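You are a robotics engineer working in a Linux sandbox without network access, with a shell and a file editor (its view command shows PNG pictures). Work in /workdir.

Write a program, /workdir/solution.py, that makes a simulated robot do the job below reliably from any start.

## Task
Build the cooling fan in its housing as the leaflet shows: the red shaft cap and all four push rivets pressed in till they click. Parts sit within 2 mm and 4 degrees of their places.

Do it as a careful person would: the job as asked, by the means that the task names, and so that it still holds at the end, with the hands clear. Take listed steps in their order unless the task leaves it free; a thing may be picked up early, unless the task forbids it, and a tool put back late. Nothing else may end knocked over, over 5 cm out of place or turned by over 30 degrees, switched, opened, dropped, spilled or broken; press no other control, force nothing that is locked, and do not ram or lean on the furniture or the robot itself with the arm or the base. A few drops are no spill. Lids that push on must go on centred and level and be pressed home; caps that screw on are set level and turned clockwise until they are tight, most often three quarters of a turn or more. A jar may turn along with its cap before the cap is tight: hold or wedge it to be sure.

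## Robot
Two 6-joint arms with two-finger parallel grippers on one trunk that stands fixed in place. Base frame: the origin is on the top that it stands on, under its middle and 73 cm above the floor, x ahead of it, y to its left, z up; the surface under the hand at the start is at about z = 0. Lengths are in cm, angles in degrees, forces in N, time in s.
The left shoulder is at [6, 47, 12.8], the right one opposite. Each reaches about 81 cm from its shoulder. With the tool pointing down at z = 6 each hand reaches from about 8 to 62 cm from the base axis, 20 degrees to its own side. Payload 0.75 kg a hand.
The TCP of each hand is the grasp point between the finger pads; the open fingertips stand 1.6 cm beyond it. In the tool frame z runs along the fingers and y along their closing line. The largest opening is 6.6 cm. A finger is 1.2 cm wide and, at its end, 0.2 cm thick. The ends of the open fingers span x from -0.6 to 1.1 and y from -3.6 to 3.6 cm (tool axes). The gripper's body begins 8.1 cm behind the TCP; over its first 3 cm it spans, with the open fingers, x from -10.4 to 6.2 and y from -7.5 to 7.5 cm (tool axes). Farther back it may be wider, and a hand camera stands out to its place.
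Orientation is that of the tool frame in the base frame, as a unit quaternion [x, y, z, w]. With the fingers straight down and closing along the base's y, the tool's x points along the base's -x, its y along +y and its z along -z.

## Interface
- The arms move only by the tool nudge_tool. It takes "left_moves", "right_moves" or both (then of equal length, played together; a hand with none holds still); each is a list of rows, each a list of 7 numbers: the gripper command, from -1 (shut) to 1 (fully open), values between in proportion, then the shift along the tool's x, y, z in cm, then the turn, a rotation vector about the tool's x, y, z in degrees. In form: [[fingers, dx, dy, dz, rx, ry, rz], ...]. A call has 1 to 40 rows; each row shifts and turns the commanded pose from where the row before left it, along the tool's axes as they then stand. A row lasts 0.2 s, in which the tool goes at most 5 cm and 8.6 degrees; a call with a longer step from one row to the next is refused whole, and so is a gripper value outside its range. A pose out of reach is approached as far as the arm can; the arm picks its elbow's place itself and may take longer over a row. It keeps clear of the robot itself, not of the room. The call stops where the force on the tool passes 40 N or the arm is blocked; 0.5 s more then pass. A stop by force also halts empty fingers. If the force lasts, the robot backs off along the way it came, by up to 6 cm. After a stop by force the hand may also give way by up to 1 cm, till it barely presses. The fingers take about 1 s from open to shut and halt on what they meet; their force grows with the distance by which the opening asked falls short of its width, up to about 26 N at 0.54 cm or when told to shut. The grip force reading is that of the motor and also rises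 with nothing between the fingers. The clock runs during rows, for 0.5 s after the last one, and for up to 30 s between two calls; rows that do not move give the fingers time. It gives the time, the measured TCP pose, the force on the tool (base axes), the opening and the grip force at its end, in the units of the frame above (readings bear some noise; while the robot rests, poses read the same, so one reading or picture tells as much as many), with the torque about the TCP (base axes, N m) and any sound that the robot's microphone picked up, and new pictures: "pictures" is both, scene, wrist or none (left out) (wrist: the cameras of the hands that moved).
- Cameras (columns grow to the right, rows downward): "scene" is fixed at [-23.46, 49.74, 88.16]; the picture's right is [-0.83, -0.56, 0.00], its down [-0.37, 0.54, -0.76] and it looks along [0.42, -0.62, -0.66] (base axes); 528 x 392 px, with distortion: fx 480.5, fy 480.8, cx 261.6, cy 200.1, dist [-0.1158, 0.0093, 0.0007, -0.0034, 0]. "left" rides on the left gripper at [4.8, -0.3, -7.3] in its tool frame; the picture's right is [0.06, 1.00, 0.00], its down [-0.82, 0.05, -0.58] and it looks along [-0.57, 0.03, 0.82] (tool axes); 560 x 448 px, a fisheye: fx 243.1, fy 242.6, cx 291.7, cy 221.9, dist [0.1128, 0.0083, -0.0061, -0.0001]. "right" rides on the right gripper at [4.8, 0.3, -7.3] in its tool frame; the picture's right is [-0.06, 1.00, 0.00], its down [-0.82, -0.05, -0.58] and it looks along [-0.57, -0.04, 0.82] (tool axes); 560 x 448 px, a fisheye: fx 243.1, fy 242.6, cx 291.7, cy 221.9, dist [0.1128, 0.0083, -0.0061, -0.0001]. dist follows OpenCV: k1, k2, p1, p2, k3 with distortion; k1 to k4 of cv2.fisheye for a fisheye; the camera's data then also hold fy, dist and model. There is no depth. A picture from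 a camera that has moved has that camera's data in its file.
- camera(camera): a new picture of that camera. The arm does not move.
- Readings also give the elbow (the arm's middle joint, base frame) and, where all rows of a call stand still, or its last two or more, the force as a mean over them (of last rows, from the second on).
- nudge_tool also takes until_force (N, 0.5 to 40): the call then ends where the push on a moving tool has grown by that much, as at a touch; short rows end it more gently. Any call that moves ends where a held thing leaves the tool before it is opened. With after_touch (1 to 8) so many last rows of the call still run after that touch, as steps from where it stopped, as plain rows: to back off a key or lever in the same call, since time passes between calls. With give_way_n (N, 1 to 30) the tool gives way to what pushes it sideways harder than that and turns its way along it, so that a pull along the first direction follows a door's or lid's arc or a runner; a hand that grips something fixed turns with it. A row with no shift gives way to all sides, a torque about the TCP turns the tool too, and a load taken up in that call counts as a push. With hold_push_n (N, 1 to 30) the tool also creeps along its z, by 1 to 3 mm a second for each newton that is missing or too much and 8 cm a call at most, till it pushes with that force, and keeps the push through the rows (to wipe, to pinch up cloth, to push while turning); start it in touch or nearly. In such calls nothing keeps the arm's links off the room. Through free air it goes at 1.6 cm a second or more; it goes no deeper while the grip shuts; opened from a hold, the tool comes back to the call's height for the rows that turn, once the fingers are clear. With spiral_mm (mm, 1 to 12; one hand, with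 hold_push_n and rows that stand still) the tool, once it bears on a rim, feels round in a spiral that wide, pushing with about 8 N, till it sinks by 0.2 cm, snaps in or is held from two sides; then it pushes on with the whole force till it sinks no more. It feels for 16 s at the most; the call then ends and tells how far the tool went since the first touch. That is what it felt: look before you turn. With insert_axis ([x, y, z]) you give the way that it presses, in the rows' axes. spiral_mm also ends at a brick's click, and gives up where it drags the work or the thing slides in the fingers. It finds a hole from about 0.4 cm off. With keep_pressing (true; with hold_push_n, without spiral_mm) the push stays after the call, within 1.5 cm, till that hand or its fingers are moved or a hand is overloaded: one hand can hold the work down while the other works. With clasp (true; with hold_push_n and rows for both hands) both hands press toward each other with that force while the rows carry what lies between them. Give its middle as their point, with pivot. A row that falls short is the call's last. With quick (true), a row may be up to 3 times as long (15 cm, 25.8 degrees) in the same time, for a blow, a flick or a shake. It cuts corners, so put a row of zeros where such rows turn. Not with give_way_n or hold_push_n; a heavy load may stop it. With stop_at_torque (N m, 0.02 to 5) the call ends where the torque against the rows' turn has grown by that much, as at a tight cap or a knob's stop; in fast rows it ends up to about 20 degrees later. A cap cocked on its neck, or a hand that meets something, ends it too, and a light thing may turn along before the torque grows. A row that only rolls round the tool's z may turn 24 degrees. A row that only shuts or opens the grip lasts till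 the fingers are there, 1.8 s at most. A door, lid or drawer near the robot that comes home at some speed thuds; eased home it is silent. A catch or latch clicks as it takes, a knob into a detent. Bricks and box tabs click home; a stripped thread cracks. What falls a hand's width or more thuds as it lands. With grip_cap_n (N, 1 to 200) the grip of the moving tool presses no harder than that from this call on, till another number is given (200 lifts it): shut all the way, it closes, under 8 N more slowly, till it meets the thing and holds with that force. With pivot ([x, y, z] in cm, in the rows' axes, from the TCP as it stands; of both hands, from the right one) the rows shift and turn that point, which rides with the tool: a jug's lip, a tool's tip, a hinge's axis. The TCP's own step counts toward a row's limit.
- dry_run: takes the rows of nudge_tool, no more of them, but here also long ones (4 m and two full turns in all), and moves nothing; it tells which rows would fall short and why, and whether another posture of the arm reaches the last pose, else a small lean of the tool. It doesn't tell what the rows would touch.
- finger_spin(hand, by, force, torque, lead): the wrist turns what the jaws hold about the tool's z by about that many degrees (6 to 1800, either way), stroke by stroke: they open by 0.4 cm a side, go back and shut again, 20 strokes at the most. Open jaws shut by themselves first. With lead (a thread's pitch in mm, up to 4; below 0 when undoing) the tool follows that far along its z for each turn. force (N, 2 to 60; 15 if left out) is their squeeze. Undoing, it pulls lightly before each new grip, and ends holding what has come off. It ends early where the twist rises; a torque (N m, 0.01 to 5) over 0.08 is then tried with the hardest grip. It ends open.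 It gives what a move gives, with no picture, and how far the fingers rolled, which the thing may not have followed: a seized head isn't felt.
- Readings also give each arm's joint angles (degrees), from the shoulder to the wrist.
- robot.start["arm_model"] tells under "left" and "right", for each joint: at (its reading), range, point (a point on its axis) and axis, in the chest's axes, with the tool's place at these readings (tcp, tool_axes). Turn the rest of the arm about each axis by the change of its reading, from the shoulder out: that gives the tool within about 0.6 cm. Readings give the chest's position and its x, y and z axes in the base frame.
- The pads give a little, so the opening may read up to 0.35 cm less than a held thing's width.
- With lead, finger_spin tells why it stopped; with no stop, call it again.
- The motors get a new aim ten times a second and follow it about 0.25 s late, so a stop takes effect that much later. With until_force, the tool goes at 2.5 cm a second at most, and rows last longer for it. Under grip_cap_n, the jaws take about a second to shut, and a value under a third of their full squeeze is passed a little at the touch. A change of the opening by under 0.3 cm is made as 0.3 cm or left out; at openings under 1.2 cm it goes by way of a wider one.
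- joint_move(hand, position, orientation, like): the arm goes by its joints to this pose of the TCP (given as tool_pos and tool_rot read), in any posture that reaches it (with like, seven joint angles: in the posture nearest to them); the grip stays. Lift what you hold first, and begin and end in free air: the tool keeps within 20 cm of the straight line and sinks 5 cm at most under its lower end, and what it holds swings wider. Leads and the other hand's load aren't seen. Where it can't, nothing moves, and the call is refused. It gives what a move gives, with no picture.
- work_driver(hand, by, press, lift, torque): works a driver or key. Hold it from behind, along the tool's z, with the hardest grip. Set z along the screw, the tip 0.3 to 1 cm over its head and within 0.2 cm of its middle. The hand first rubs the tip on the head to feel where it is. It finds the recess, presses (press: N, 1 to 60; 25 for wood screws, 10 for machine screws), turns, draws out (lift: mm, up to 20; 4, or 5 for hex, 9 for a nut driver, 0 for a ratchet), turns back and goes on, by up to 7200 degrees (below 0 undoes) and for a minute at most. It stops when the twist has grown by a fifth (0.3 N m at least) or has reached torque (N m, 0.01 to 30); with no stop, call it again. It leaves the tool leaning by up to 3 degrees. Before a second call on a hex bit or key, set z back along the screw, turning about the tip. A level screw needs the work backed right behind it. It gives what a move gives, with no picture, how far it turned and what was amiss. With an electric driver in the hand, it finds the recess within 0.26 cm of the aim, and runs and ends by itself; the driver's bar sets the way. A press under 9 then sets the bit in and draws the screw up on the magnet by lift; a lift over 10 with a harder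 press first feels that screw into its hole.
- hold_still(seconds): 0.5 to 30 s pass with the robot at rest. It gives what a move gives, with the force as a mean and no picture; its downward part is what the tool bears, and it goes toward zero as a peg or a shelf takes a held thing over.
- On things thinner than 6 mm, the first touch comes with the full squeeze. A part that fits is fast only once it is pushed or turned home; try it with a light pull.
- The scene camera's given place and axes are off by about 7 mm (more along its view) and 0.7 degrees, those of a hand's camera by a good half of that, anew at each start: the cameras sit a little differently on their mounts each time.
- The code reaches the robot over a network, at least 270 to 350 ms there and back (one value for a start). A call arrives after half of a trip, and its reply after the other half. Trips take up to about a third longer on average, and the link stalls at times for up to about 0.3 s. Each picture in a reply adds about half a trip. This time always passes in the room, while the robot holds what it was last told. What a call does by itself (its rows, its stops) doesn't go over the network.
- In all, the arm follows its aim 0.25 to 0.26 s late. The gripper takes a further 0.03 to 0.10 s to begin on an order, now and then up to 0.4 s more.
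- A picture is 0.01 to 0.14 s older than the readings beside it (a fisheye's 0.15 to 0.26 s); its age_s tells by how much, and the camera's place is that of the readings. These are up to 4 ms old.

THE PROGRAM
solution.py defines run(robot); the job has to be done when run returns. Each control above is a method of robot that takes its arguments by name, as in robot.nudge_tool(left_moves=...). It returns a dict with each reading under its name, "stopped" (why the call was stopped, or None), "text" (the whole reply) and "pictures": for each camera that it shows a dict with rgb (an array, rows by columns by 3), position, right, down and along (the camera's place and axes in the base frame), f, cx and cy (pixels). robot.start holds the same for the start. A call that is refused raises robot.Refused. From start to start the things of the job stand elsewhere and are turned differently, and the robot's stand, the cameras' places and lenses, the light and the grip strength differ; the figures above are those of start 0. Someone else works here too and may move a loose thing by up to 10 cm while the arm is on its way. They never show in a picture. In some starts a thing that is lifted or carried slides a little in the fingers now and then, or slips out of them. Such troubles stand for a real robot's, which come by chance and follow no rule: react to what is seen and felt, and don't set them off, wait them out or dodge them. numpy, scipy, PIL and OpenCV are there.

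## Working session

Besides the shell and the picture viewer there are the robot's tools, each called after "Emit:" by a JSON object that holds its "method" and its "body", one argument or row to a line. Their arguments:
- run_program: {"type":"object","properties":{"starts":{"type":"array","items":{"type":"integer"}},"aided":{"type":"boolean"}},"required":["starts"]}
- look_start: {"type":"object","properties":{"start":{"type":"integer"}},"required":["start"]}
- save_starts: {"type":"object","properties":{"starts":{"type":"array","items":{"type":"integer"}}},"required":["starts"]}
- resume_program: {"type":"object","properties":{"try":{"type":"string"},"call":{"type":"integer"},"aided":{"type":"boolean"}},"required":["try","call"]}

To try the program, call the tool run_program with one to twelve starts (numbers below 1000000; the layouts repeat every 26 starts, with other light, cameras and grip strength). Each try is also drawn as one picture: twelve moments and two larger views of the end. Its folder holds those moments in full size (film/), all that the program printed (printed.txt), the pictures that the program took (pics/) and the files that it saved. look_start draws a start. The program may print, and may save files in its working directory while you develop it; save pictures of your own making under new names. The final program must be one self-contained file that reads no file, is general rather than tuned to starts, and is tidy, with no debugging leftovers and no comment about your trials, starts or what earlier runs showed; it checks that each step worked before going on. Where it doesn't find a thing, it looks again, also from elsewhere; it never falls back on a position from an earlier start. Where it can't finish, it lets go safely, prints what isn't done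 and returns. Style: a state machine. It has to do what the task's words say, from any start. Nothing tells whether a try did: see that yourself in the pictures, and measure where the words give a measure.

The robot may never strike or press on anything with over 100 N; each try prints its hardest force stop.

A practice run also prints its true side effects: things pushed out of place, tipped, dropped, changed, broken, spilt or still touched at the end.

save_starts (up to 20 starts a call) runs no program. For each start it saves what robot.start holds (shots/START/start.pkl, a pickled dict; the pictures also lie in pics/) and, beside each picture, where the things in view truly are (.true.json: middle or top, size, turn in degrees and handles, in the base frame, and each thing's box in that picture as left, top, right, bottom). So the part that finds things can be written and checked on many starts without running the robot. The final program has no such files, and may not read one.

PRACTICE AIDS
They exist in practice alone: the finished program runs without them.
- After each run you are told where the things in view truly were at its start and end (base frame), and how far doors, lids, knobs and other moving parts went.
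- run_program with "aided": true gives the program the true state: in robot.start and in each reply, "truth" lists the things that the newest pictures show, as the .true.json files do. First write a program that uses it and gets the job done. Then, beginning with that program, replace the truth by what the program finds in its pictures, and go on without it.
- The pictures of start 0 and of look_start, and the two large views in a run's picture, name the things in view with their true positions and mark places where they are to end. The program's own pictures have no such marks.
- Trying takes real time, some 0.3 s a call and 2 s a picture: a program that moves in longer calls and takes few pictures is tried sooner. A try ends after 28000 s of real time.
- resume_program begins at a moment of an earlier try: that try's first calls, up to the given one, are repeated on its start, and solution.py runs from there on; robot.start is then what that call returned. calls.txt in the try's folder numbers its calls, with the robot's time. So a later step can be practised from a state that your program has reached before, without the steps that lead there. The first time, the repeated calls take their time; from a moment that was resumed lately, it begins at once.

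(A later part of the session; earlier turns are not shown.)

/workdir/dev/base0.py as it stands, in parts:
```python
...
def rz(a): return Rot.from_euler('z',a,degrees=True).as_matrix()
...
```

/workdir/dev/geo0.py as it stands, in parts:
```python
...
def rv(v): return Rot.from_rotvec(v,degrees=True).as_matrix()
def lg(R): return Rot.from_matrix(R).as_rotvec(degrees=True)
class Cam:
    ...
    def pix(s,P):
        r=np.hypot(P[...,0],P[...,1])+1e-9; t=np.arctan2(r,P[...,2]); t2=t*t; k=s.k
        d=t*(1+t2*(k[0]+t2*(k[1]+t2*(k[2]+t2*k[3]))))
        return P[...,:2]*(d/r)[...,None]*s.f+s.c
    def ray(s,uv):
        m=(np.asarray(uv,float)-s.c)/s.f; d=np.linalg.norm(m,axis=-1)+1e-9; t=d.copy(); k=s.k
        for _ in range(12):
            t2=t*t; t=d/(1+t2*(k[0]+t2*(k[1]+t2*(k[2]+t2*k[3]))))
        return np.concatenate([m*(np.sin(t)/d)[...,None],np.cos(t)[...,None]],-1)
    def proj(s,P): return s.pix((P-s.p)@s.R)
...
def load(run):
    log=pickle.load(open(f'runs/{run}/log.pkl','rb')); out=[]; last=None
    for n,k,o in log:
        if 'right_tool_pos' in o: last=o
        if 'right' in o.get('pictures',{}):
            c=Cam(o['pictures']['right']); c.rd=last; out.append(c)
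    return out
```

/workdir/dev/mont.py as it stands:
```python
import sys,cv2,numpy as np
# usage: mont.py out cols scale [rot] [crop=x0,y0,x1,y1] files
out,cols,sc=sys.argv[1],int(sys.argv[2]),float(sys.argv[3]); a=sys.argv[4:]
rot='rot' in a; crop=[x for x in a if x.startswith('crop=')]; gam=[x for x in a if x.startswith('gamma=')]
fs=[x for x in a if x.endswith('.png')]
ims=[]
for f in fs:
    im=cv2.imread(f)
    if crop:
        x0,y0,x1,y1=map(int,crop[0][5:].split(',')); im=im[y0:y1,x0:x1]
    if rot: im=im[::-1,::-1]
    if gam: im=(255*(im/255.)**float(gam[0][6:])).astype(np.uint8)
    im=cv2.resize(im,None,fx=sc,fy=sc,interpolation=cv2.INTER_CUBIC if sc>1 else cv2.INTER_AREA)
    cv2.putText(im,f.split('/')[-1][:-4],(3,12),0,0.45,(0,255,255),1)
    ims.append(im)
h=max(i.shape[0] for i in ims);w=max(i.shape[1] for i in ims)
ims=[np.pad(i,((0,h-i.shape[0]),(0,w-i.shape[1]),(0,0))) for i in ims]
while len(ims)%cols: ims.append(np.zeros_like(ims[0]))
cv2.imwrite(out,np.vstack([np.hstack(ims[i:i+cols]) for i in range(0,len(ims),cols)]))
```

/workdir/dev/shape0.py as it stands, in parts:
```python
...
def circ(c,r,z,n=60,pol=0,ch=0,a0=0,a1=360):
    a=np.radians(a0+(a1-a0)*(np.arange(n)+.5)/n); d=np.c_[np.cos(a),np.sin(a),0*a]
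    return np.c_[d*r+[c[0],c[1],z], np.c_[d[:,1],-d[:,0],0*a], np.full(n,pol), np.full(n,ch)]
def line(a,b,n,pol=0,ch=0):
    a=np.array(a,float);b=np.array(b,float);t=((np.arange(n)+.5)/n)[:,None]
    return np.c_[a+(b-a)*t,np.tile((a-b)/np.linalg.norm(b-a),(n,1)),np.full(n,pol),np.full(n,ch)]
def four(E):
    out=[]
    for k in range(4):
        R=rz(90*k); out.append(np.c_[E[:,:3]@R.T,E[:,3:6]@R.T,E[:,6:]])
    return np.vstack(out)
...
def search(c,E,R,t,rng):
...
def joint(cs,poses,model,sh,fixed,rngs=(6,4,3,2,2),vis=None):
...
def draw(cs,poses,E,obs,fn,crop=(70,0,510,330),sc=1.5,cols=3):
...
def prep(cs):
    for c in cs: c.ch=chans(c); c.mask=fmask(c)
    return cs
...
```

View /tmp/a.png

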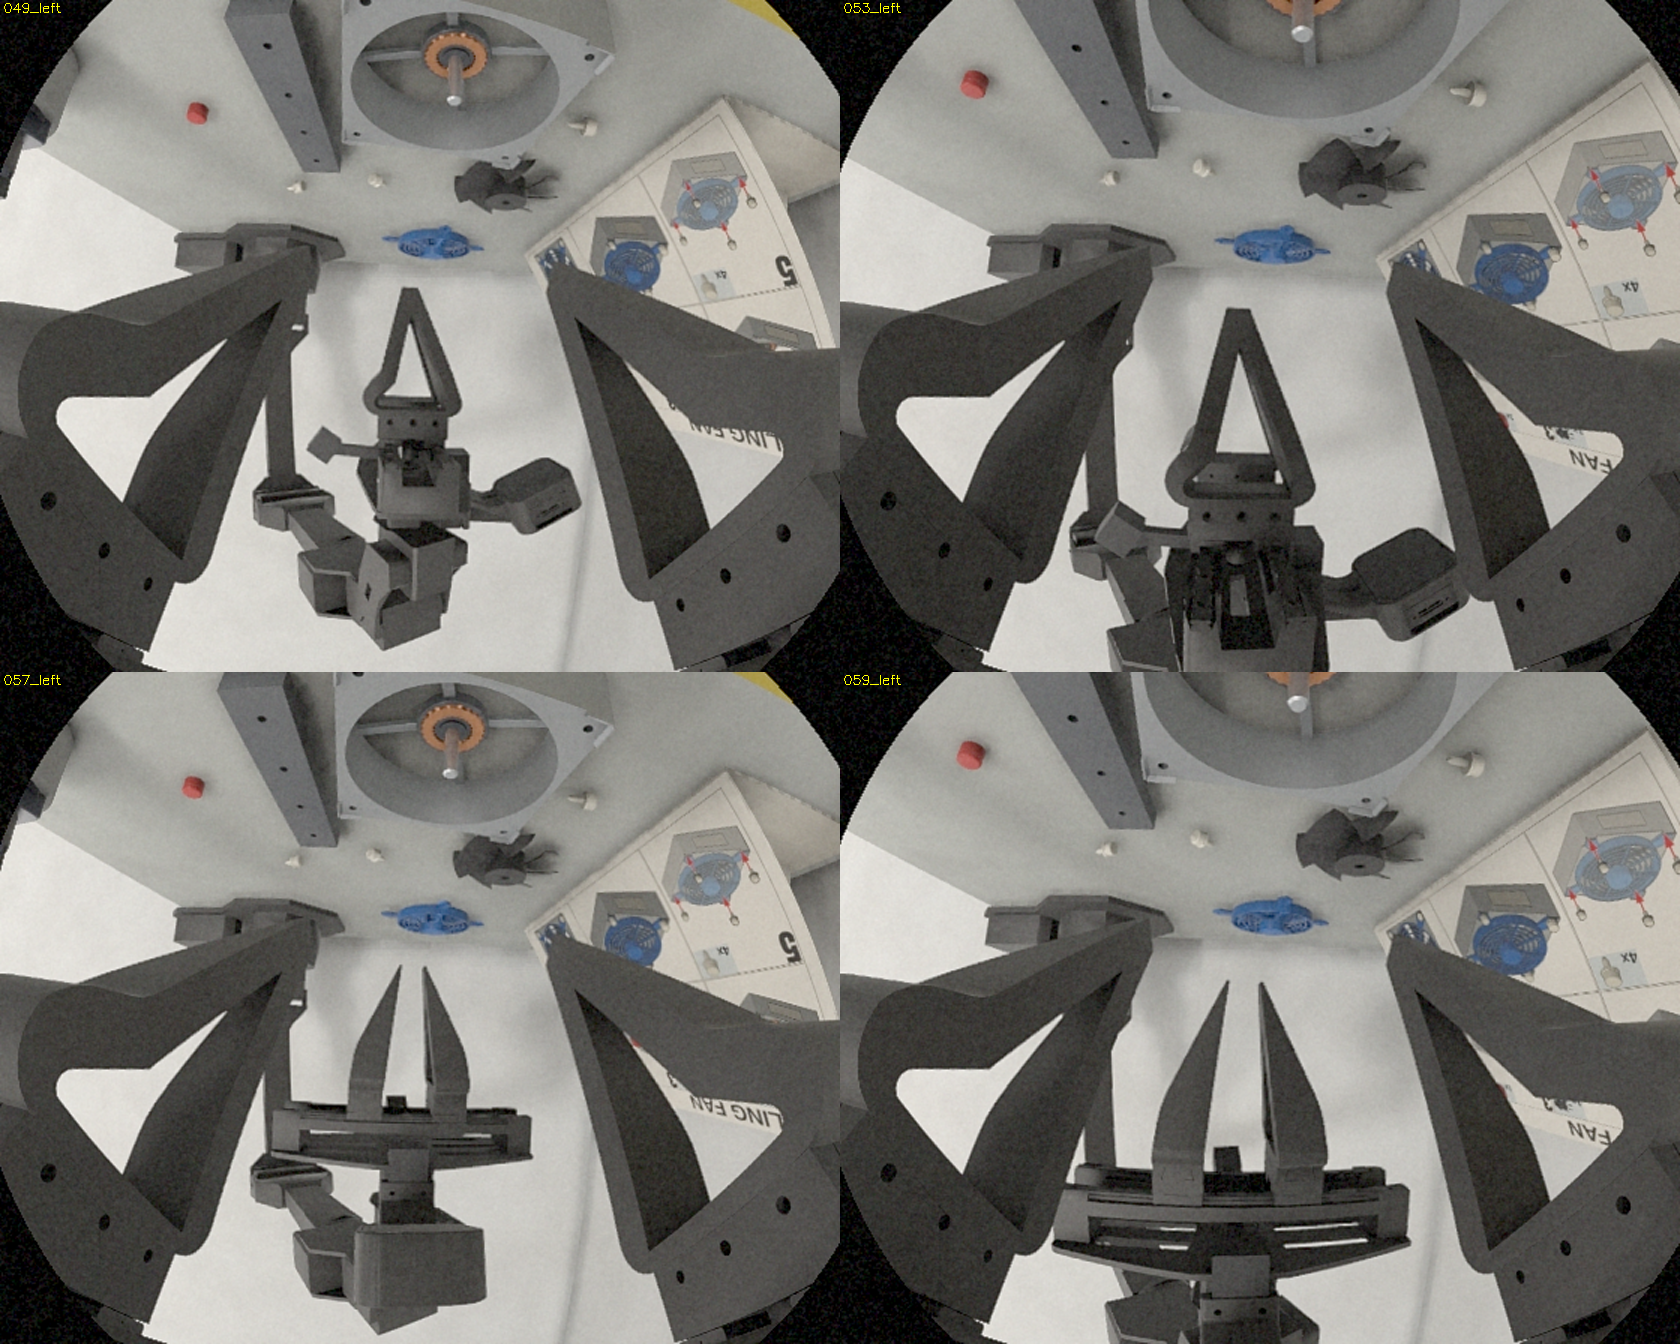

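```bash
cd /workdir; P=runs/006_start2/pics;  F=($(ls $P/*right.png)); python3 dev/mont.py /tmp/a.png 3 2.6 gamma=0.55 crop=170,140,410,330 ${F[1]} ${F[2]} ${F[3]} ${F[4]} ${F[5]} runs/006_start5/pics/$(ls runs/006_start5/pics | grep right.png | sed -n 3p)
cat > dev/kin0.py <<'E'
import sys; sys.path.insert(0,'dev')
from geo0 import *
IDX=[0,1,3,4,5,6]
class Kin:
    def __init__(s,m):
        s.at=np.array(m['at'])[IDX]; s.pt=np.array(m['point'])[IDX]+[0,0,12.8]; a=np.array(m['axis'])[IDX]; s.ax=a/np.linalg.norm(a,axis=1)[:,None]
        s.p=np.array(m['tcp'])+[0,0,12.8]; s.R=Rot.from_matrix(np.array(m['tool_axes']).T).as_matrix()
    def fk(s,q):
        R=np.eye(3);t=np.zeros(3);A=[];P=[]
        for i in range(6):
            A.append(R@s.ax[i]);P.append(R@s.pt[i]+t); Q=rv(s.ax[i]*(q[i]-s.at[i])); t=t+R@(s.pt[i]-Q@s.pt[i]); R=R@Q
        p=R@s.p+t; A=np.array(A);P=np.array(P)
        return p,R@s.R,np.vstack([np.radians(np.cross(A,p-P)).T,A.T]),P
    def ik(s,p,R,q):
        q=np.array(q,float)
        for _ in range(6):
            p1,R1,J,_=s.fk(q); q+=np.linalg.solve(J,np.r_[p-p1,lg(R@R1.T)])
        return q
E
cat > /tmp/t4.py <<'E'
import sys; sys.path.insert(0,'dev')
from kin0 import *
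log=pickle.load(open('runs/006_start2/log.pkl','rb')); K=Kin(log[0][2]['arm_model']['right'])
for i,(n,k,o) in enumerate(log):
    if 'right_tool_pos' not in o: continue
    q=np.array(o['right_joint angles'])[IDX]; p,R,J,_=K.fk(q); pr=np.array(o['right_tool_pos']);Rr=Rot.from_quat(o['right_tool_rot']).as_matrix()
    if 'cmd' in o and o['cmd'][0]=='right': qc=K.ik(*o['cmd'][1:],q)
    elif n!='hold_still': continue
    qr=K.ik(pr,Rr,q)
    if i>12 and (i<40 or 56<i<100): print(i,n[:4],'fk',pr-p,'dcmd',qc-qp,'dq',qr-qq,'lag',qc-qr)
    qp=qc;qq=qr
E
python3 /tmp/t4.py
```

```text
13 nudg fk [-0.04  0.02 -0.03] dcmd [  4.13  40.8  -56.04  -0.01  15.24 -10.87] dq [  4.25  40.37 -55.25  -0.22  15.46 -10.96] lag [ 0.17 -0.03 -0.69  0.68 -0.25 -0.25]
15 nudg fk [ 0.01 -0.    0.03] dcmd [ 0.    1.47  7.15  0.   -8.61  0.  ] dq [ 0.06  1.65  5.76 -0.05 -8.29  0.01] lag [ 0.11 -0.21  0.69  0.73 -0.57 -0.26]
17 nudg fk [-0.03 -0.   -0.01] dcmd [ -0.    -0.63 -20.05  -0.    20.69  -0.  ] dq [ -0.12   0.05 -19.08   0.14  20.36  -0.09] lag [ 0.23 -0.9  -0.28  0.59 -0.25 -0.17]
19 nudg fk [-0.03  0.   -0.02] dcmd [  0.67 -26.18  50.97   0.   -24.79   0.67] dq [  0.56 -25.92  50.21  -0.11 -24.75   0.23] lag [ 0.34 -1.15  0.47  0.7  -0.29  0.28]
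21 nudg fk [-0.05  0.02 -0.04] dcmd [-16.75 -15.35  18.48   3.44 -12.62 -18.14] dq [-15.99 -15.67  18.4    3.23 -12.59 -17.15] lag [-0.43 -0.83  0.54  0.91 -0.32 -0.71]
23 nudg fk [ 0.03 -0.01  0.03] dcmd [ 27.21  -3.27   9.21 -12.43 -15.04  43.7 ] dq [ 26.28  -3.89   9.69 -11.94 -15.18  42.57] lag [ 0.5  -0.2   0.06  0.42 -0.18  0.43]
25 nudg fk [-0.    0.01 -0.04] dcmd [  2.31  29.03 -37.63   1.13  20.48  24.84] dq [  2.67  28.48 -35.94   0.53  19.8   25.23] lag [ 0.15  0.35 -1.63  1.02  0.5   0.04]
27 nudg fk [ 0.04 -0.04  0.06] dcmd [-13.44  15.97 -22.19   7.89  12.91   3.91] dq [-13.28  16.13 -22.81   7.71  13.41   3.72] lag [-0.02  0.18 -1.01  1.21 -0.    0.22]
29 nudg fk [ 0.01 -0.02  0.03] dcmd [ 0.   -0.01  0.02  0.01 -0.04 45.  ] dq [ 0.07  0.57 -0.87  0.23  0.5  45.04] lag [-0.08 -0.39 -0.12  0.99 -0.54  0.18]
31 nudg fk [ 0.01 -0.03  0.  ] dcmd [  0.     0.02  -0.04  -0.05   0.07 -99.99] dq [ -0.01   0.1   -0.03   0.21  -0.45 -99.22] lag [-0.07 -0.47 -0.12  0.73 -0.02 -0.59]
33 nudg fk [-0.    0.03  0.  ] dcmd [  0.01  -0.     0.    -0.04  -0.02 -54.99] dq [ -0.04   0.07  -0.11  -0.02   0.32 -54.8 ] lag [-0.02 -0.54 -0.    0.72 -0.36 -0.77]
35 nudg fk [-0.04  0.02 -0.06] dcmd [  0.    -0.01   0.02  -0.01  -0.05 -50.  ] dq [  0.04  -0.01   0.03  -0.22  -0.39 -49.92] lag [-0.06 -0.54 -0.01  0.93 -0.02 -0.85]
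37 nudg fk [0.   0.02 0.04] dcmd [ -0.    -0.01   0.02   0.02  -0.03 -40.  ] dq [ -0.08   0.01  -0.04   0.19   0.31 -40.2 ] lag [ 0.01 -0.57  0.05  0.76 -0.36 -0.65]
39 nudg fk [ 0.   -0.02 -0.04] dcmd [  6.11 -12.15  23.6  -20.36 -29.42  16.66] dq [  5.87 -11.16  23.19 -20.22 -29.15  16.23] lag [ 0.25 -1.56  0.46  0.62 -0.63 -0.22]
58 nudg fk [-0.01 -0.03 -0.08] dcmd [ 2.83 -3.81  6.36  0.   -2.54  2.83] dq [ 2.77 -3.78  6.21  0.02 -2.48  2.81] lag [ 0.07 -1.89  0.92  0.98 -0.6   0.19]
59 nudg fk [-0.04  0.    0.04] dcmd [-2.83  3.81 -6.36 -0.    2.54 -2.83] dq [-2.66  2.09 -4.94  0.05  2.24 -2.2 ] lag [-0.1  -0.17 -0.5   0.94 -0.3  -0.45]
61 nudg fk [ 0.01 -0.02 -0.03] dcmd [  1.94   6.02 -10.4    0.     4.38   1.94] dq [ 1.77  5.82 -9.77 -0.07  4.03  1.3 ] lag [ 0.07  0.04 -1.13  1.01  0.05  0.2 ]
62 nudg fk [ 0.   -0.01 -0.07] dcmd [-1.94 -6.02 10.4  -0.   -4.38 -1.94] dq [-1.5  -3.99  8.36  0.02 -3.78 -1.17] lag [-0.37 -1.99  0.91  0.99 -0.55 -0.57]
64 nudg fk [ 0.03 -0.01 -0.05] dcmd [-2.14 -5.15  8.55 -0.   -3.39 -2.14] dq [-2.22 -5.43  8.81 -0.01 -3.58 -2.16] lag [-0.29 -1.72  0.64  1.   -0.37 -0.55]
65 nudg fk [-0.04 -0.01 -0.05] dcmd [ 2.14  5.15 -8.55  0.    3.39  2.14] dq [ 1.84  3.38 -6.97  0.06  3.11  1.52] lag [ 0.01  0.06 -0.93  0.94 -0.08  0.07]
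67 nudg fk [-0.02  0.01  0.  ] dcmd [-0.   -0.49 -4.93 -0.    5.41 -0.  ] dq [-0.    0.33 -5.84  0.    5.77  0.06] lag [ 0.01 -0.76 -0.01  0.94 -0.44  0.02]
68 nudg fk [-0.05 -0.01 -0.03] dcmd [ 0.    0.49  4.93  0.   -5.41  0.  ] dq [-0.01 -0.    4.17  0.06 -5.09 -0.1 ] lag [ 0.02 -0.27  0.74  0.88 -0.77  0.11]
70 nudg fk [ 0.03 -0.01 -0.04] dcmd [ 0.    1.07  3.98  0.   -5.05  0.  ] dq [ 0.05  1.02  3.98 -0.06 -5.11  0.04] lag [-0.03 -0.22  0.74  0.94 -0.71  0.07]
71 nudg fk [-0.03  0.03 -0.05] dcmd [-0.   -1.07 -3.98 -0.    5.05 -0.  ] dq [ 0.01 -0.04 -2.31 -0.07  4.29  0.06] lag [-0.04 -1.25 -0.94  1.01  0.05  0.01]
73 nudg fk [-0.01 -0.   -0.03] dcmd [-0.26  0.52 -0.12  0.27 -0.53 -0.14] dq [-0.02  0.03 -0.89  0.27  0.36  0.09] lag [-0.28 -0.76 -0.17  1.02 -0.84 -0.22]
74 hold fk [0.   0.01 0.01] dcmd [0. 0. 0. 0. 0. 0.] dq [-0.03 -0.01 -0.07  0.05 -0.08 -0.19] lag [-0.25 -0.75 -0.1   0.96 -0.76 -0.03]
75 nudg fk [ 0.02 -0.01 -0.01] dcmd [ 0.    0.48 -1.13 -0.13  0.88  0.08] dq [ 0.01 -0.02 -0.54 -0.1   0.34  0.17] lag [-0.26 -0.26 -0.7   0.93 -0.22 -0.12]
76 nudg fk [ 0.    0.02 -0.02] dcmd [ 0.44 -0.19  0.21 -0.38 -0.18  0.34] dq [-0.    0.03 -0.13 -0.31 -0.01  0.03] lag [ 0.18 -0.47 -0.36  0.86 -0.4   0.18]
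77 nudg fk [-0.03  0.02 -0.04] dcmd [ 0.34 -2.83  2.26 -1.41 -1.74  2.33] dq [ 0.13 -1.42  1.05 -1.02 -1.4   2.06] lag [ 0.39 -1.89  0.85  0.47 -0.74  0.44]
78 nudg fk [-0.02  0.03  0.06] dcmd [-0.58  1.72 -2.52  1.69  2.95 -2.64] dq [ 0.03 -0.09 -0.92  1.24  2.17 -1.59] lag [-0.22 -0.08 -0.75  0.92  0.04 -0.61]
79 nudg fk [-0.02  0.02  0.02] dcmd [-0.21  1.27 -2.16 -0.53  0.96 -0.26] dq [-0.05  1.17 -2.08 -0.21  1.   -0.15] lag [-0.38  0.02 -0.84  0.6  -0.01 -0.71]
80 nudg fk [-0.02  0.01 -0.03] dcmd [ 0.17 -0.82  1.81  0.3  -0.6   0.17] dq [ 0.04  0.13  0.29 -0.   -0.16  0.04] lag [-0.25 -0.93  0.68  0.89 -0.45 -0.58]
81 nudg fk [-0.03  0.04 -0.05] dcmd [-0.25 -0.6   0.96  0.43 -0.72 -0.01] dq [-0.12  0.02  1.01  0.51 -0.77 -0.31] lag [-0.38 -1.55  0.63  0.82 -0.41 -0.29]
82 nudg fk [ 0.02 -0.02 -0.04] dcmd [ 0.4   0.37  0.3  -0.08 -0.73  0.53] dq [-0.06 -0.06  0.38  0.05 -0.73 -0.06] lag [ 0.09 -1.13  0.55  0.68 -0.41  0.31]
83 nudg fk [ 0.01 -0.05 -0.01] dcmd [ 0.95 -0.12 -0.2  -1.64  0.69  0.54] dq [ 0.81 -0.02 -0.03 -1.53  0.83  0.7 ] lag [ 0.23 -1.23  0.38  0.58 -0.54  0.14]
84 nudg fk [0.   0.01 0.04] dcmd [-0.71  0.72 -0.08  1.82 -0.63 -0.61] dq [ 0.03 -0.04  0.07  1.34 -0.7  -0.1 ] lag [-0.51 -0.47  0.23  1.06 -0.47 -0.36]
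85 hold fk [ 0.   -0.01  0.01] dcmd [0. 0. 0. 0. 0. 0.] dq [-0.01  0.05 -0.03 -0.   -0.02 -0.01] lag [-0.5  -0.52  0.26  1.07 -0.45 -0.35]
86 nudg fk [-0.06  0.02 -0.03] dcmd [ 0.17 -0.25  0.35 -0.32 -0.34  0.26] dq [-0.02  0.01  0.06 -0.   -0.32 -0.02] lag [-0.31 -0.79  0.55  0.75 -0.47 -0.07]
87 nudg fk [-0.03  0.02 -0.03] dcmd [ 0.42  0.39 -0.8  -0.61  0.68  0.07] dq [-0.01  0.   -0.01 -0.62  0.57  0.05] lag [ 0.13 -0.4  -0.23  0.76 -0.37 -0.04]
88 nudg fk [-0.01  0.   -0.03] dcmd [-1.66 -0.55  0.94  1.23 -0.64 -2.41] dq [-1.18  0.03  0.05  0.91 -0.55 -1.79] lag [-0.36 -0.98  0.66  1.08 -0.46 -0.66]
89 nudg fk [ 0.03 -0.01 -0.02] dcmd [ 0.51  0.17 -0.9  -1.09  1.3   1.49] dq [-0.03 -0.05  0.16 -0.53  0.91  0.54] lag [ 0.18 -0.76 -0.39  0.53 -0.06  0.29]
90 nudg fk [-0.03  0.02 -0.02] dcmd [ 0.33 -0.92  2.06  0.57 -1.88  0.08] dq [ 0.19  0.07  1.09  0.17 -1.36  0.45] lag [ 0.31 -1.75  0.58  0.93 -0.58 -0.08]
91 nudg fk [-0.02 -0.01  0.  ] dcmd [-0.1   0.09  0.16 -0.03 -0.17  0.17] dq [ 0.07 -0.11  0.24  0.01 -0.38  0.08] lag [ 0.14 -1.55  0.5   0.89 -0.37  0.02]
92 nudg fk [-0.01  0.03  0.04] dcmd [-0.04  0.08 -0.67 -0.09  0.73  0.12] dq [-0.01  0.05 -0.06  0.05  0.37 -0.02] lag [ 0.11 -1.51 -0.11  0.76 -0.01  0.15]
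93 nudg fk [ 0.   -0.04  0.  ] dcmd [ 0.79 -0.13 -0.59 -0.88  0.66  0.48] dq [ 0.56 -0.19  0.14 -0.76  0.57  0.55] lag [ 0.33 -1.44 -0.84  0.64  0.08  0.07]
94 nudg fk [ 0.02 -0.02 -0.03] dcmd [-1.28  0.52  0.07  0.78 -0.82 -1.02] dq [-0.62  0.14 -0.28  0.35 -0.69 -0.3 ] lag [-0.33 -1.06 -0.5   1.06 -0.05 -0.65]
95 nudg fk [ 0.05 -0.03  0.02] dcmd [-0.36 -0.16 -0.22 -0.69  0.3  -0.12] dq [-0.31 -0.08  0.05 -0.47  0.12 -0.35] lag [-0.39 -1.14 -0.76  0.85  0.13 -0.42]
96 hold fk [-0.02  0.02  0.03] dcmd [0. 0. 0. 0. 0. 0.] dq [-0.02 -0.02 -0.11 -0.05  0.02  0.09] lag [-0.37 -1.13 -0.65  0.9   0.11 -0.5 ]
97 nudg fk [-0.03 -0.03  0.02] dcmd [ 0.14  0.4   0.12  0.93  0.39 -0.26] dq [ 0.02 -0.02 -0.03  0.97  0.74 -0.1 ] lag [-0.25 -0.71 -0.5   0.86 -0.25 -0.66]
98 nudg fk [-0.02  0.05  0.06] dcmd [-0.74 -0.48  1.23  0.34 -1.44  0.36] dq [-0.63 -0.09  0.48  0.38 -1.46 -0.1 ] lag [-0.36 -1.1   0.26  0.82 -0.23 -0.2 ]
99 nudg fk [ 0.03  0.01 -0.03] dcmd [ 0.22  0.4  -0.17 -0.75  0.07 -1.33] dq [-0.05  0.15 -0.24 -0.64  0.38 -1.15] lag [-0.09 -0.85  0.33  0.71 -0.54 -0.39]
```

View /tmp/a.png

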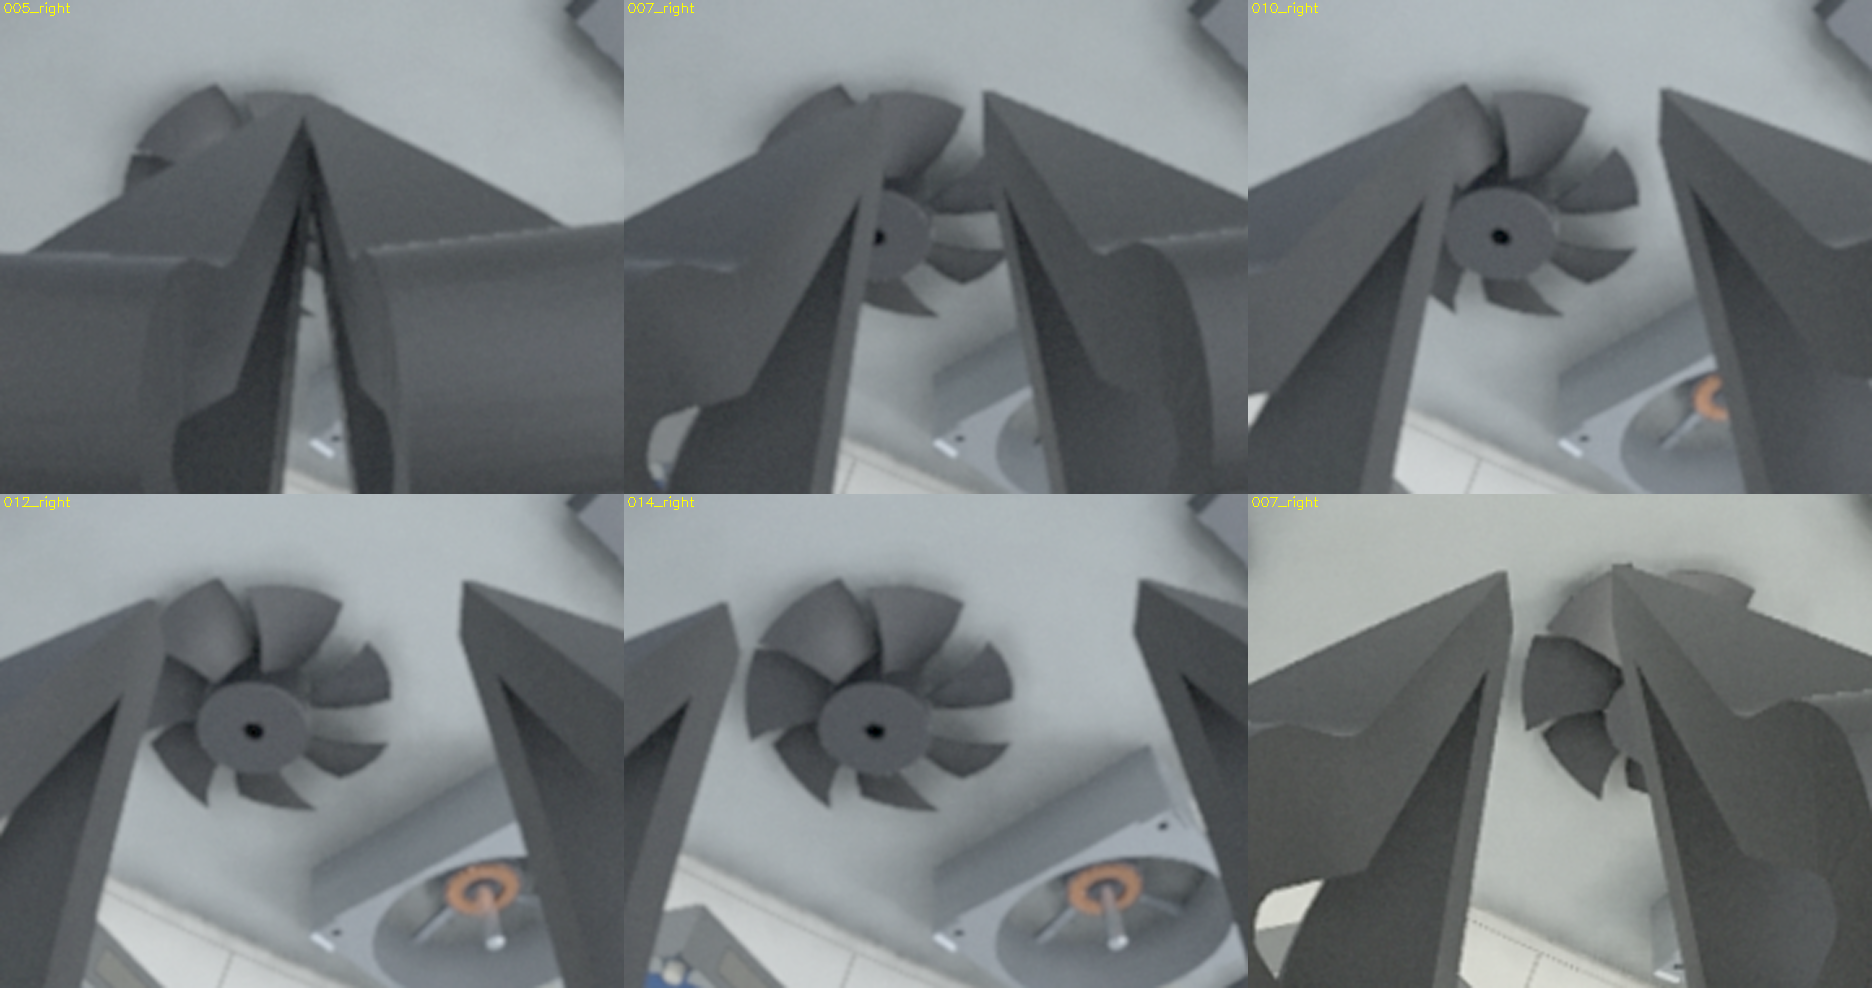

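```bash
cd /workdir; cat > /tmp/t5.py <<'E'
import sys; sys.path.insert(0,'dev')
from shape0 import *
import shape0,io,contextlib
def model(s):
    return np.vstack([circ((0,0),s['rb'],s['H'],90,1),circ((0,0),s['rb'],s['z0'],60,0),circ((0,0),s['ro'],s['zo'],30,-1,2),
      four(np.vstack([circ((s['a'],s['a']),s['rh'],s['H'],10,1),line((s['w'],-4.3,s['H']),(s['w'],4.3,s['H']),16)]))])
def vis(s,E,c):
    ok=np.ones(len(E),bool); low=E[:,2]<s['H']-.5
    q=E[:,:3]+(c-E[:,:3])*((s['H']-E[:,2])/(c[2]-E[:,2]))[:,None]
    ok[low]=(np.hypot(q[:,0],q[:,1])<s['rb']-.15)[low]
    return ok
sh=dict(rb=5.718,H=3.755,z0=0,ro=1.854,zo=.813,a=5.25,rh=.21,w=6.2)
E=model(sh); out={}
for run,H,yaw in [('006_start0',[29.7,-3.3,0],82),('006_start2',[36.1,-6.6,0],-102),('006_start5',[38.8,1.2,0],-176)]:
    cs=prep(load(run))[-27:]; H=np.array(H); res=[]
    for c in cs:
        u0=c.proj(H+[0,0,.8]); r=c.rgb.astype(float)+5; o=np.log(r[...,0]/r[...,2]); g=np.log(r[...,0]/r[...,1])
        m=ndi.binary_closing((c.ch[2]>np.median(c.ch[2])+0.25)&(c.ch[1]<np.median(c.ch[1])-.4),iterations=2)&(c.mask==0); lab,n=ndi.label(m)
        if not n: continue
        k=max(range(1,n+1),key=lambda k:(lab==k).sum()*(np.linalg.norm(np.argwhere(lab==k).mean(0)[::-1]-u0)<40)); pts=np.argwhere(lab==k)[:,::-1]
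        u=(pts.min(0)+pts.max(0))/2; best=None
        for dy in (-5,-2.5,0,2.5,5):
            R=c.R.T@rz(yaw+dy);t=c.R.T@(H-c.p); P=R@[0,0,.8]+t; t=t+c.ray(u)*np.linalg.norm(P)-P
            with contextlib.redirect_stdout(io.StringIO()): _,po,ob=joint([c],[(R,t)],model,sh,list(sh),(6,4,3,2,2),vis)
            R,t=po[0];q,n,ok=ob[0]; e=((c.pix(E[:,:3]@R.T+t)-q)*n).sum(1); sc=(ok&(abs(e)<.6)).sum()
            if best is None or sc>best[0]: best=(sc,ok.sum(),R,t)
        sc,no,R,t=best
        if sc>.75*no and sc>70: res.append((c.rd,c.p,c.R,R,t))
    print(run,len(res)); out[run]=(H,yaw,res)
pickle.dump(out,open('/tmp/hv.pkl','wb'))
E
time python3 /tmp/t5.py
cat > /tmp/t6.py <<'E'
import sys; sys.path.insert(0,'dev')
from kin0 import *
out=pickle.load(open('/tmp/hv.pkl','rb'))
for run,(H,yaw,res) in out.items():
    log=pickle.load(open(f'runs/{run}/log.pkl','rb')); K=Kin(log[0][2]['arm_model']['right'])
    D=[]
    for rd,pc,Rc,R,t in res:
        q=np.array(rd['right_joint angles'])[IDX]; p,Rt,J,P=K.fk(q)
        A=J[3:].T; com=[(P[1]+P[2])/2,(P[2]+P[4])/2,P[4]+Rt[:,2]*9-Rt[:,0]*1]; ms=[.8,.8,.8]; first=[1,2,5]
        tau=np.array([sum(m*np.cross(c-P[i],[0,0,-1])@A[i] for c,m,f in zip(com,ms,first) if i<=f) for i in range(6)])/10
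        D.append((p,Rt,J,tau,pc,Rc,R,t))
    for mode in ('off','off+sag'):
        def f(x):
            r=[]
            for p,Rt,J,tau,pc,Rc,R,t in D:
                d=J@(x[:6]+(x[15:21]*tau if 'sag' in mode else 0)); Q=rv(d[3:])
                Rc2=Q@Rc@rv(x[6:9]); pc2=p+d[:3]+Q@(pc-p+Rt@x[9:12])
                r.append(np.r_[(pc2+Rc2@t-H-[x[12],x[13],0])/.05,lg(Rc2@R@rz(-yaw-x[14]))/.2])
            return np.r_[np.ravel(r),x/np.r_[[3]*6,[.4]*3,[.4]*3,.05,.05,.3,[1]*6]]
        o=least_squares(f,np.zeros(21),loss='soft_l1'); r=o.fun[:-21].reshape(-1,6)*([.05]*3+[.2]*3)
        print(run,mode,'q',o.x[:6],'cam',o.x[6:12],'sag',o.x[15:],'rms',np.sqrt((r**2).mean(0)))
    if run=='006_start2': print(r)
E
python3 /tmp/t6.py
```

```text
006_start0 26
006_start2 24
006_start5 24
006_start0 off q [-0.35 -0.37  0.54  0.22  0.2   2.98] cam [-0.57  0.13  0.16  0.22 -0.32 -0.25] sag [0. 0. 0. 0. 0. 0.] rms [0.03 0.02 0.02 0.11 0.1  0.05]
006_start0 off+sag q [-0.36 -0.25  0.06  0.22  0.19  2.98] cam [-0.59  0.13  0.16  0.22 -0.32 -0.28] sag [-0.   -0.01  0.13 -0.03 -0.02  0.02] rms [0.03 0.02 0.02 0.11 0.1  0.05]
006_start2 off q [-0.22  0.32 -0.09  0.1   0.78 -1.72] cam [-0.03  0.09  0.03  0.15  0.14 -0.22] sag [0. 0. 0. 0. 0. 0.] rms [0.03 0.05 0.06 0.11 0.1  0.07]
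006_start2 off+sag q [-0.19 -0.02  1.01  0.08  0.83 -1.71] cam [-0.01  0.1   0.04  0.15  0.13 -0.17] sag [-0.    0.04 -0.31  0.25  0.19  0.01] rms [0.03 0.05 0.05 0.11 0.09 0.08]
[[ 0.02  0.01  0.02  0.07  0.07 -0.05]
 [-0.01 -0.   -0.   -0.03 -0.07  0.04]
 [ 0.07 -0.02  0.02  0.04 -0.   -0.04]
 [-0.03  0.04 -0.05  0.35  0.2   0.19]
 [ 0.02  0.23 -0.16  0.2  -0.05  0.04]
 [ 0.01  0.01  0.04  0.01  0.07 -0.11]
 [-0.02  0.01  0.   -0.05  0.03 -0.01]
 [-0.01 -0.01 -0.01 -0.1   0.08 -0.03]
 [ 0.    0.   -0.01 -0.05  0.03 -0.05]
 [-0.02 -0.02 -0.04  0.09  0.06  0.04]
 [-0.03 -0.04 -0.03 -0.02  0.06  0.09]
 [ 0.03  0.02 -0.04  0.14  0.11  0.23]
 [ 0.01  0.05  0.06 -0.02 -0.   -0.01]
 [-0.01 -0.   -0.01  0.1  -0.02 -0.06]
 [-0.03 -0.   -0.    0.2   0.22 -0.01]
 [-0.12 -0.02  0.05 -0.04  0.17  0.11]
 [-0.    0.04  0.03  0.03  0.2  -0.01]
 [ 0.   -0.02  0.02 -0.    0.01 -0.01]
 [ 0.   -0.04 -0.02 -0.02 -0.01 -0.06]
 [ 0.02 -0.01  0.03 -0.02 -0.02 -0.04]
 [ 0.02 -0.02 -0.01 -0.06 -0.06 -0.  ]
 [ 0.01  0.01 -0.01  0.04  0.07 -0.05]
 [ 0.01 -0.01 -0.   -0.02 -0.03 -0.01]
 [-0.   -0.03  0.06 -0.08 -0.01 -0.05]]
006_start5 off q [ 0.36  0.05  0.09 -2.84  1.2   1.72] cam [-0.2  -0.01  0.01 -0.22  0.07 -0.07] sag [0. 0. 0. 0. 0. 0.] rms [0.03 0.03 0.02 0.07 0.05 0.09]
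006_start5 off+sag q [ 0.45  0.58 -0.09 -2.83  1.27  1.79] cam [-0.19 -0.   -0.01 -0.22  0.07 -0.13] sag [-0.   -0.03 -0.06 -0.18  0.16  0.01] rms [0.03 0.03 0.02 0.08 0.06 0.1 ]
real	0m37.344s
user	0m37.174s
sys	0m0.324s
```

```bash
cd /workdir; cat > /tmp/t7.py <<'E'
import sys; sys.path.insert(0,'dev')
from shape0 import *
cam={'006_start0':[-0.57,0.13,0.16,0.22,-0.32,-0.25],'006_start2':[-0.03,0.09,0.03,0.15,0.14,-0.22],'006_start5':[-0.2,-0.01,0.01,-0.22,0.07,-0.07]}
V=[]
for j,run in enumerate(cam):
    al=prep(load(run)); cs=al[-32:-27]+al[-27:-24]+al[-9:-7]
    Rs=Rot.from_matrix([Rot.from_quat(c.rd['right_tool_rot']).as_matrix().T@c.R for c in al]).mean().as_matrix()
    ps=np.mean([Rot.from_quat(c.rd['right_tool_rot']).as_matrix().T@(c.p-c.rd['right_tool_pos']) for c in al],0)
    print(ps,[c.rd['right_grip_width'] for c in cs],al[0].f,al[0].c)
    for c in cs[1:]:
        c.mask[:]=0; c.ch[0]=cv2.GaussianBlur(c.rgb.mean(2),(0,0),.7)/128; V.append((j,c,Rs@rv(cam[run][:3]),ps+cam[run][3:],c.rd['right_grip_width']))
def model(s,w):
    out=[]
    for sg in (1,-1):
        y=w/2+s['y0']; n=np.array([s['xn'],y,s['z']]); f=np.array([s['xf'],y,s['z']]); o=n+[0,s['th'],0]
        b=np.array([-s['a'],s['b'],-1]); c=np.array([s['c'],s['d'],-1])
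        E=np.vstack([line(n*.85+f*.15,f*.85+n*.15,6,sg),line(f+b*.2,f+b*4,20,sg),line(o+c*2.6,o+c*.15,20,sg)])
        E[:,1]*=sg;E[:,4]*=sg; out.append(E)
    return np.vstack(out)
sh=dict(xn=.6,xf=-.4,z=1.6,y0=0,th=.15,a=.25,b=.06,c=.28,d=.45)
names=list(sh); off=np.zeros((3,3))
for rng in (12,10,8,6,4,3,2,2,2):
    obs=[search(c,model(sh,w),R.T,-R.T@(p+off[j]),rng) for j,c,R,p,w in V]
    def f(x):
        s2={k:sh[k]+x[i] for i,k in enumerate(names)}; o=off+x[9:].reshape(3,3); r=[o.ravel()*5,x[:9]*2]
        for (j,c,R,p,w),(q,n,ok) in zip(V,obs): r.append(((c.pix((model(s2,w)[ok,:3]-p-o[j])@R)-q[ok])*n[ok]).sum(1))
        return np.concatenate(r)
    o=least_squares(f,np.zeros(18),loss='cauchy',f_scale=rng/5); sh={k:sh[k]+o.x[i] for i,k in enumerate(names)}; off=off+o.x[9:].reshape(3,3)
print({k:round(float(v),3) for k,v in sh.items()},off,np.median(abs(o.fun)))
ims=[]
for i in (0,3,10,20):
    j,c,R,p,w=V[i]; draw([c],[(R.T,-R.T@(p+off[j]))],model(sh,w),[obs[i]],'/tmp/x.png',crop=(130,150,450,310),sc=2.5,cols=1); ims.append(cv2.imread('/tmp/x.png'))
cv2.imwrite('/tmp/a.png',np.vstack([np.hstack(ims[:2]),np.hstack(ims[2:])]))
E
time python3 /tmp/t7.py
```

```text
[ 4.72  0.28 -7.29] [0.0, 1.6, 3.28, 4.88, 6.6, 6.6, 6.6, 6.6, 6.6, 6.6] [243.1 242.6] [291.7 221.9]
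[ 4.74  0.27 -7.29] [0.0, 1.59, 3.29, 4.89, 6.59, 6.59, 6.59, 6.59, 6.59, 6.59] [243.1 242.6] [291.7 221.9]
[ 4.79  0.33 -7.3 ] [0.0, 1.61, 3.3, 4.91, 6.6, 6.6, 6.6, 6.6, 6.6, 6.6] [243.1 242.6] [291.7 221.9]
{'xn': 0.804, 'xf': -0.19, 'z': 1.617, 'y0': 0.0, 'th': 0.176, 'a': 0.352, 'b': 0.097, 'c': 0.199, 'd': 0.443} [[ 0.02  0.02 -0.01]
 [ 0.   -0.01  0.04]
 [-0.03 -0.06 -0.02]] 0.0932605432863551
real	0m6.146s
user	0m9.032s
sys	0m0.395s
```

View /tmp/a.png

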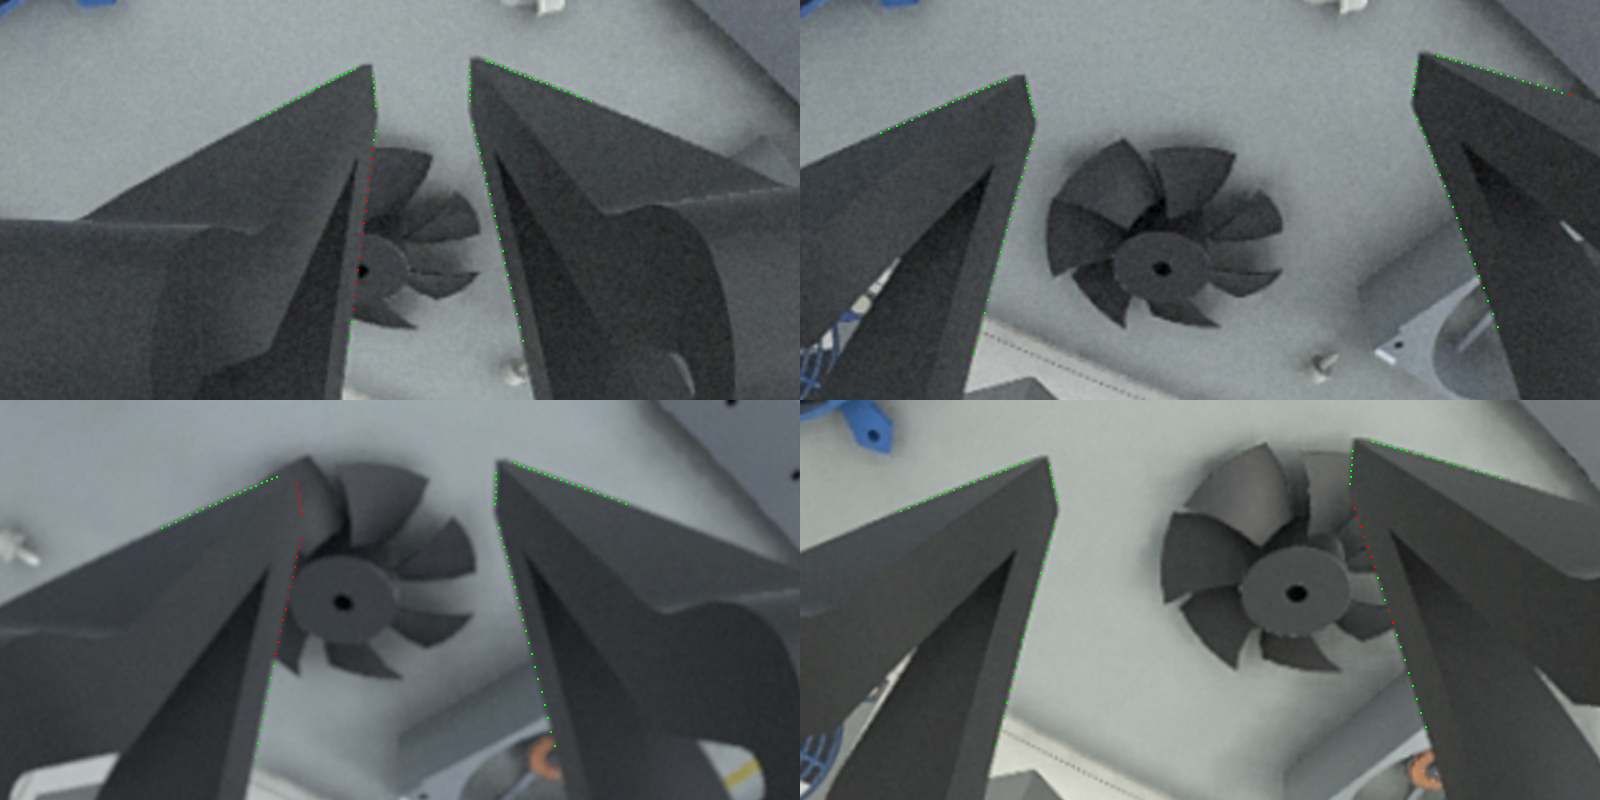

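```bash
cd /workdir; cat > /tmp/t8.py <<'E'
import sys; sys.path.insert(0,'dev')
from kin0 import *
for run in ['006_start0','006_start2','006_start5']:
    log=pickle.load(open(f'runs/{run}/log.pkl','rb')); K=Kin(log[0][2]['arm_model']['right'])
    L=[];T=[];DQ=[];qq=None
    for i,(n,k,o) in enumerate(log):
        if not('cmd' in o and o['cmd'][0]=='right'): continue
        q=np.array(o['right_joint angles'])[IDX]; p,R,J,_=K.fk(q); pr=np.array(o['right_tool_pos']);Rr=Rot.from_quat(o['right_tool_rot']).as_matrix()
        qc=K.ik(*o['cmd'][1:],q); qr=K.ik(pr,Rr,q)
        Jm=np.vstack([np.degrees(J[:3])/100,J[3:]])
        L.append(qc-qr);T.append(Jm.T@np.r_[o['right_ft_force'],o['right_ft_torque']]);DQ.append(qr-qq if qq is not None else qr*0);qq=qr
    L=np.array(L);T=np.array(T);DQ=np.array(DQ)
    print(run)
    for j in range(6):
        l,t,dq=L[-60:,j],T[-60:,j],DQ[-60:,j]; a=np.polyfit(l,t,1)
        print(' j',j+1,'tau/deg %.3f zero at %.2f res %.3f'%(a[0],-a[1]/a[0],np.std(t-np.polyval(a,l))),' lag when moved +: %.2f sd %.2f  -: %.2f sd %.2f  stuck range %.2f %.2f'%(l[dq>.2].mean(),l[dq>.2].std(),l[dq<-.2].mean(),l[dq<-.2].std(),l.min(),l.max()))
    if run=='006_start2':
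        for l,t in list(zip(L,T))[5:28:2]: print(l,t)
E
python3 /tmp/t8.py
```

```text
006_start0
 j 1 tau/deg -0.189 zero at -0.17 res 0.248  lag when moved +: 0.14 sd 0.25  -: -0.55 sd 0.45  stuck range -1.30 0.65
 j 2 tau/deg 0.418 zero at -2.15 res 0.600  lag when moved +: -1.05 sd 0.57  -: -2.40 sd 0.74  stuck range -3.85 -0.33
 j 3 tau/deg -1.049 zero at 0.94 res 1.642  lag when moved +: 1.42 sd 0.76  -: 0.53 sd 0.73  stuck range -0.55 3.51
 j 4 tau/deg -0.001 zero at -6.26 res 0.111  lag when moved +: 0.83 sd 0.19  -: 0.56 sd 0.30  stuck range -0.11 1.17
 j 5 tau/deg 0.250 zero at -0.99 res 1.303  lag when moved +: -1.52 sd 0.44  -: -1.73 sd 0.48  stuck range -2.56 -0.78
 j 6 tau/deg -0.081 zero at 17.23 res 0.048  lag when moved +: 17.49 sd 0.39  -: 17.04 sd 0.47  stuck range 16.12 18.16
006_start2
 j 1 tau/deg -0.466 zero at -0.06 res 0.247  lag when moved +: 0.27 sd 0.09  -: -0.36 sd 0.04  stuck range -0.61 0.44
 j 2 tau/deg 0.537 zero at -1.63 res 0.660  lag when moved +: -0.08 sd 0.19  -: -1.64 sd 0.17  stuck range -1.93 0.19
 j 3 tau/deg -2.877 zero at -0.06 res 0.956  lag when moved +: 0.40 sd 0.38  -: -0.55 sd 0.37  stuck range -1.03 0.89
 j 4 tau/deg -0.012 zero at 0.59 res 0.128  lag when moved +: 0.99 sd 0.15  -: 0.68 sd 0.13  stuck range 0.39 1.25
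 j 5 tau/deg 1.769 zero at -0.22 res 1.280  lag when moved +: -0.22 sd 0.24  -: -0.40 sd 0.23  stuck range -0.84 0.18
 j 6 tau/deg -0.123 zero at -0.26 res 0.030  lag when moved +: 0.16 sd 0.23  -: -0.54 sd 0.15  stuck range -0.84 0.61
[ 0.29 -0.45  0.1   0.47 -0.03 -0.34] [0.18 0.2  0.23 0.1  0.08 0.03]
[ 0.11 -0.21  0.69  0.73 -0.57 -0.26] [ 0.04 -0.97 -0.66  0.04 -0.08 -0.  ]
[ 0.34 -1.15  0.47  0.7  -0.29  0.28] [-0.21 -0.17 -1.75 -0.12 -1.1  -0.04]
[ 0.5  -0.2   0.06  0.42 -0.18  0.43] [-0.08 -0.36 -1.12 -0.09 -0.45 -0.01]
[-0.02  0.18 -1.01  1.21 -0.    0.22] [ 0.19  1.08  2.42  0.02  1.49 -0.09]
[-0.07 -0.47 -0.12  0.73 -0.02 -0.59] [-0.21 -0.76 -0.51 -0.1  -0.02  0.04]
[-0.06 -0.54 -0.01  0.93 -0.02 -0.85] [0.11 0.13 0.29 0.15 0.15 0.07]
[ 0.25 -1.56  0.46  0.62 -0.63 -0.22] [ 0.27 -0.02 -2.1  -0.16 -1.38 -0.02]
[ 0.47 -0.22 -0.67  0.74 -0.28  0.41] [-0.99 -0.06  1.73  0.17  1.21 -0.08]
[ 0.35 -1.2   0.39  1.59 -0.39 -0.94] [-0.11  0.68 -1.18 -0.04 -0.71 -0.03]
[ 0.37  0.22 -1.35  1.09  0.3  -0.33] [-1.07  0.44  1.97  0.19  1.09 -0.01]
[-0.12 -0.07 -0.69  1.03 -0.31 -0.67] [-0.05  1.11  2.38  0.07  1.64  0.08]
006_start5
 j 1 tau/deg -0.289 zero at 0.16 res 0.287  lag when moved +: 0.25 sd 0.09  -: -0.32 sd 0.10  stuck range -0.48 0.38
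 j 2 tau/deg 0.896 zero at -1.37 res 0.773  lag when moved +: -0.17 sd 0.17  -: -1.87 sd 0.30  stuck range -2.50 0.10
 j 3 tau/deg -2.677 zero at 0.31 res 1.308  lag when moved +: 0.98 sd 0.41  -: -0.18 sd 0.46  stuck range -0.82 1.95
 j 4 tau/deg -0.121 zero at 0.74 res 0.121  lag when moved +: 0.69 sd 0.11  -: 0.42 sd 0.12  stuck range 0.17 0.92
 j 5 tau/deg 2.412 zero at -0.36 res 1.520  lag when moved +: -0.31 sd 0.26  -: -0.61 sd 0.20  stuck range -1.13 0.11
 j 6 tau/deg -0.149 zero at -0.09 res 0.031  lag when moved +: 0.25 sd 0.20  -: -0.42 sd 0.17  stuck range -0.78 0.58
```

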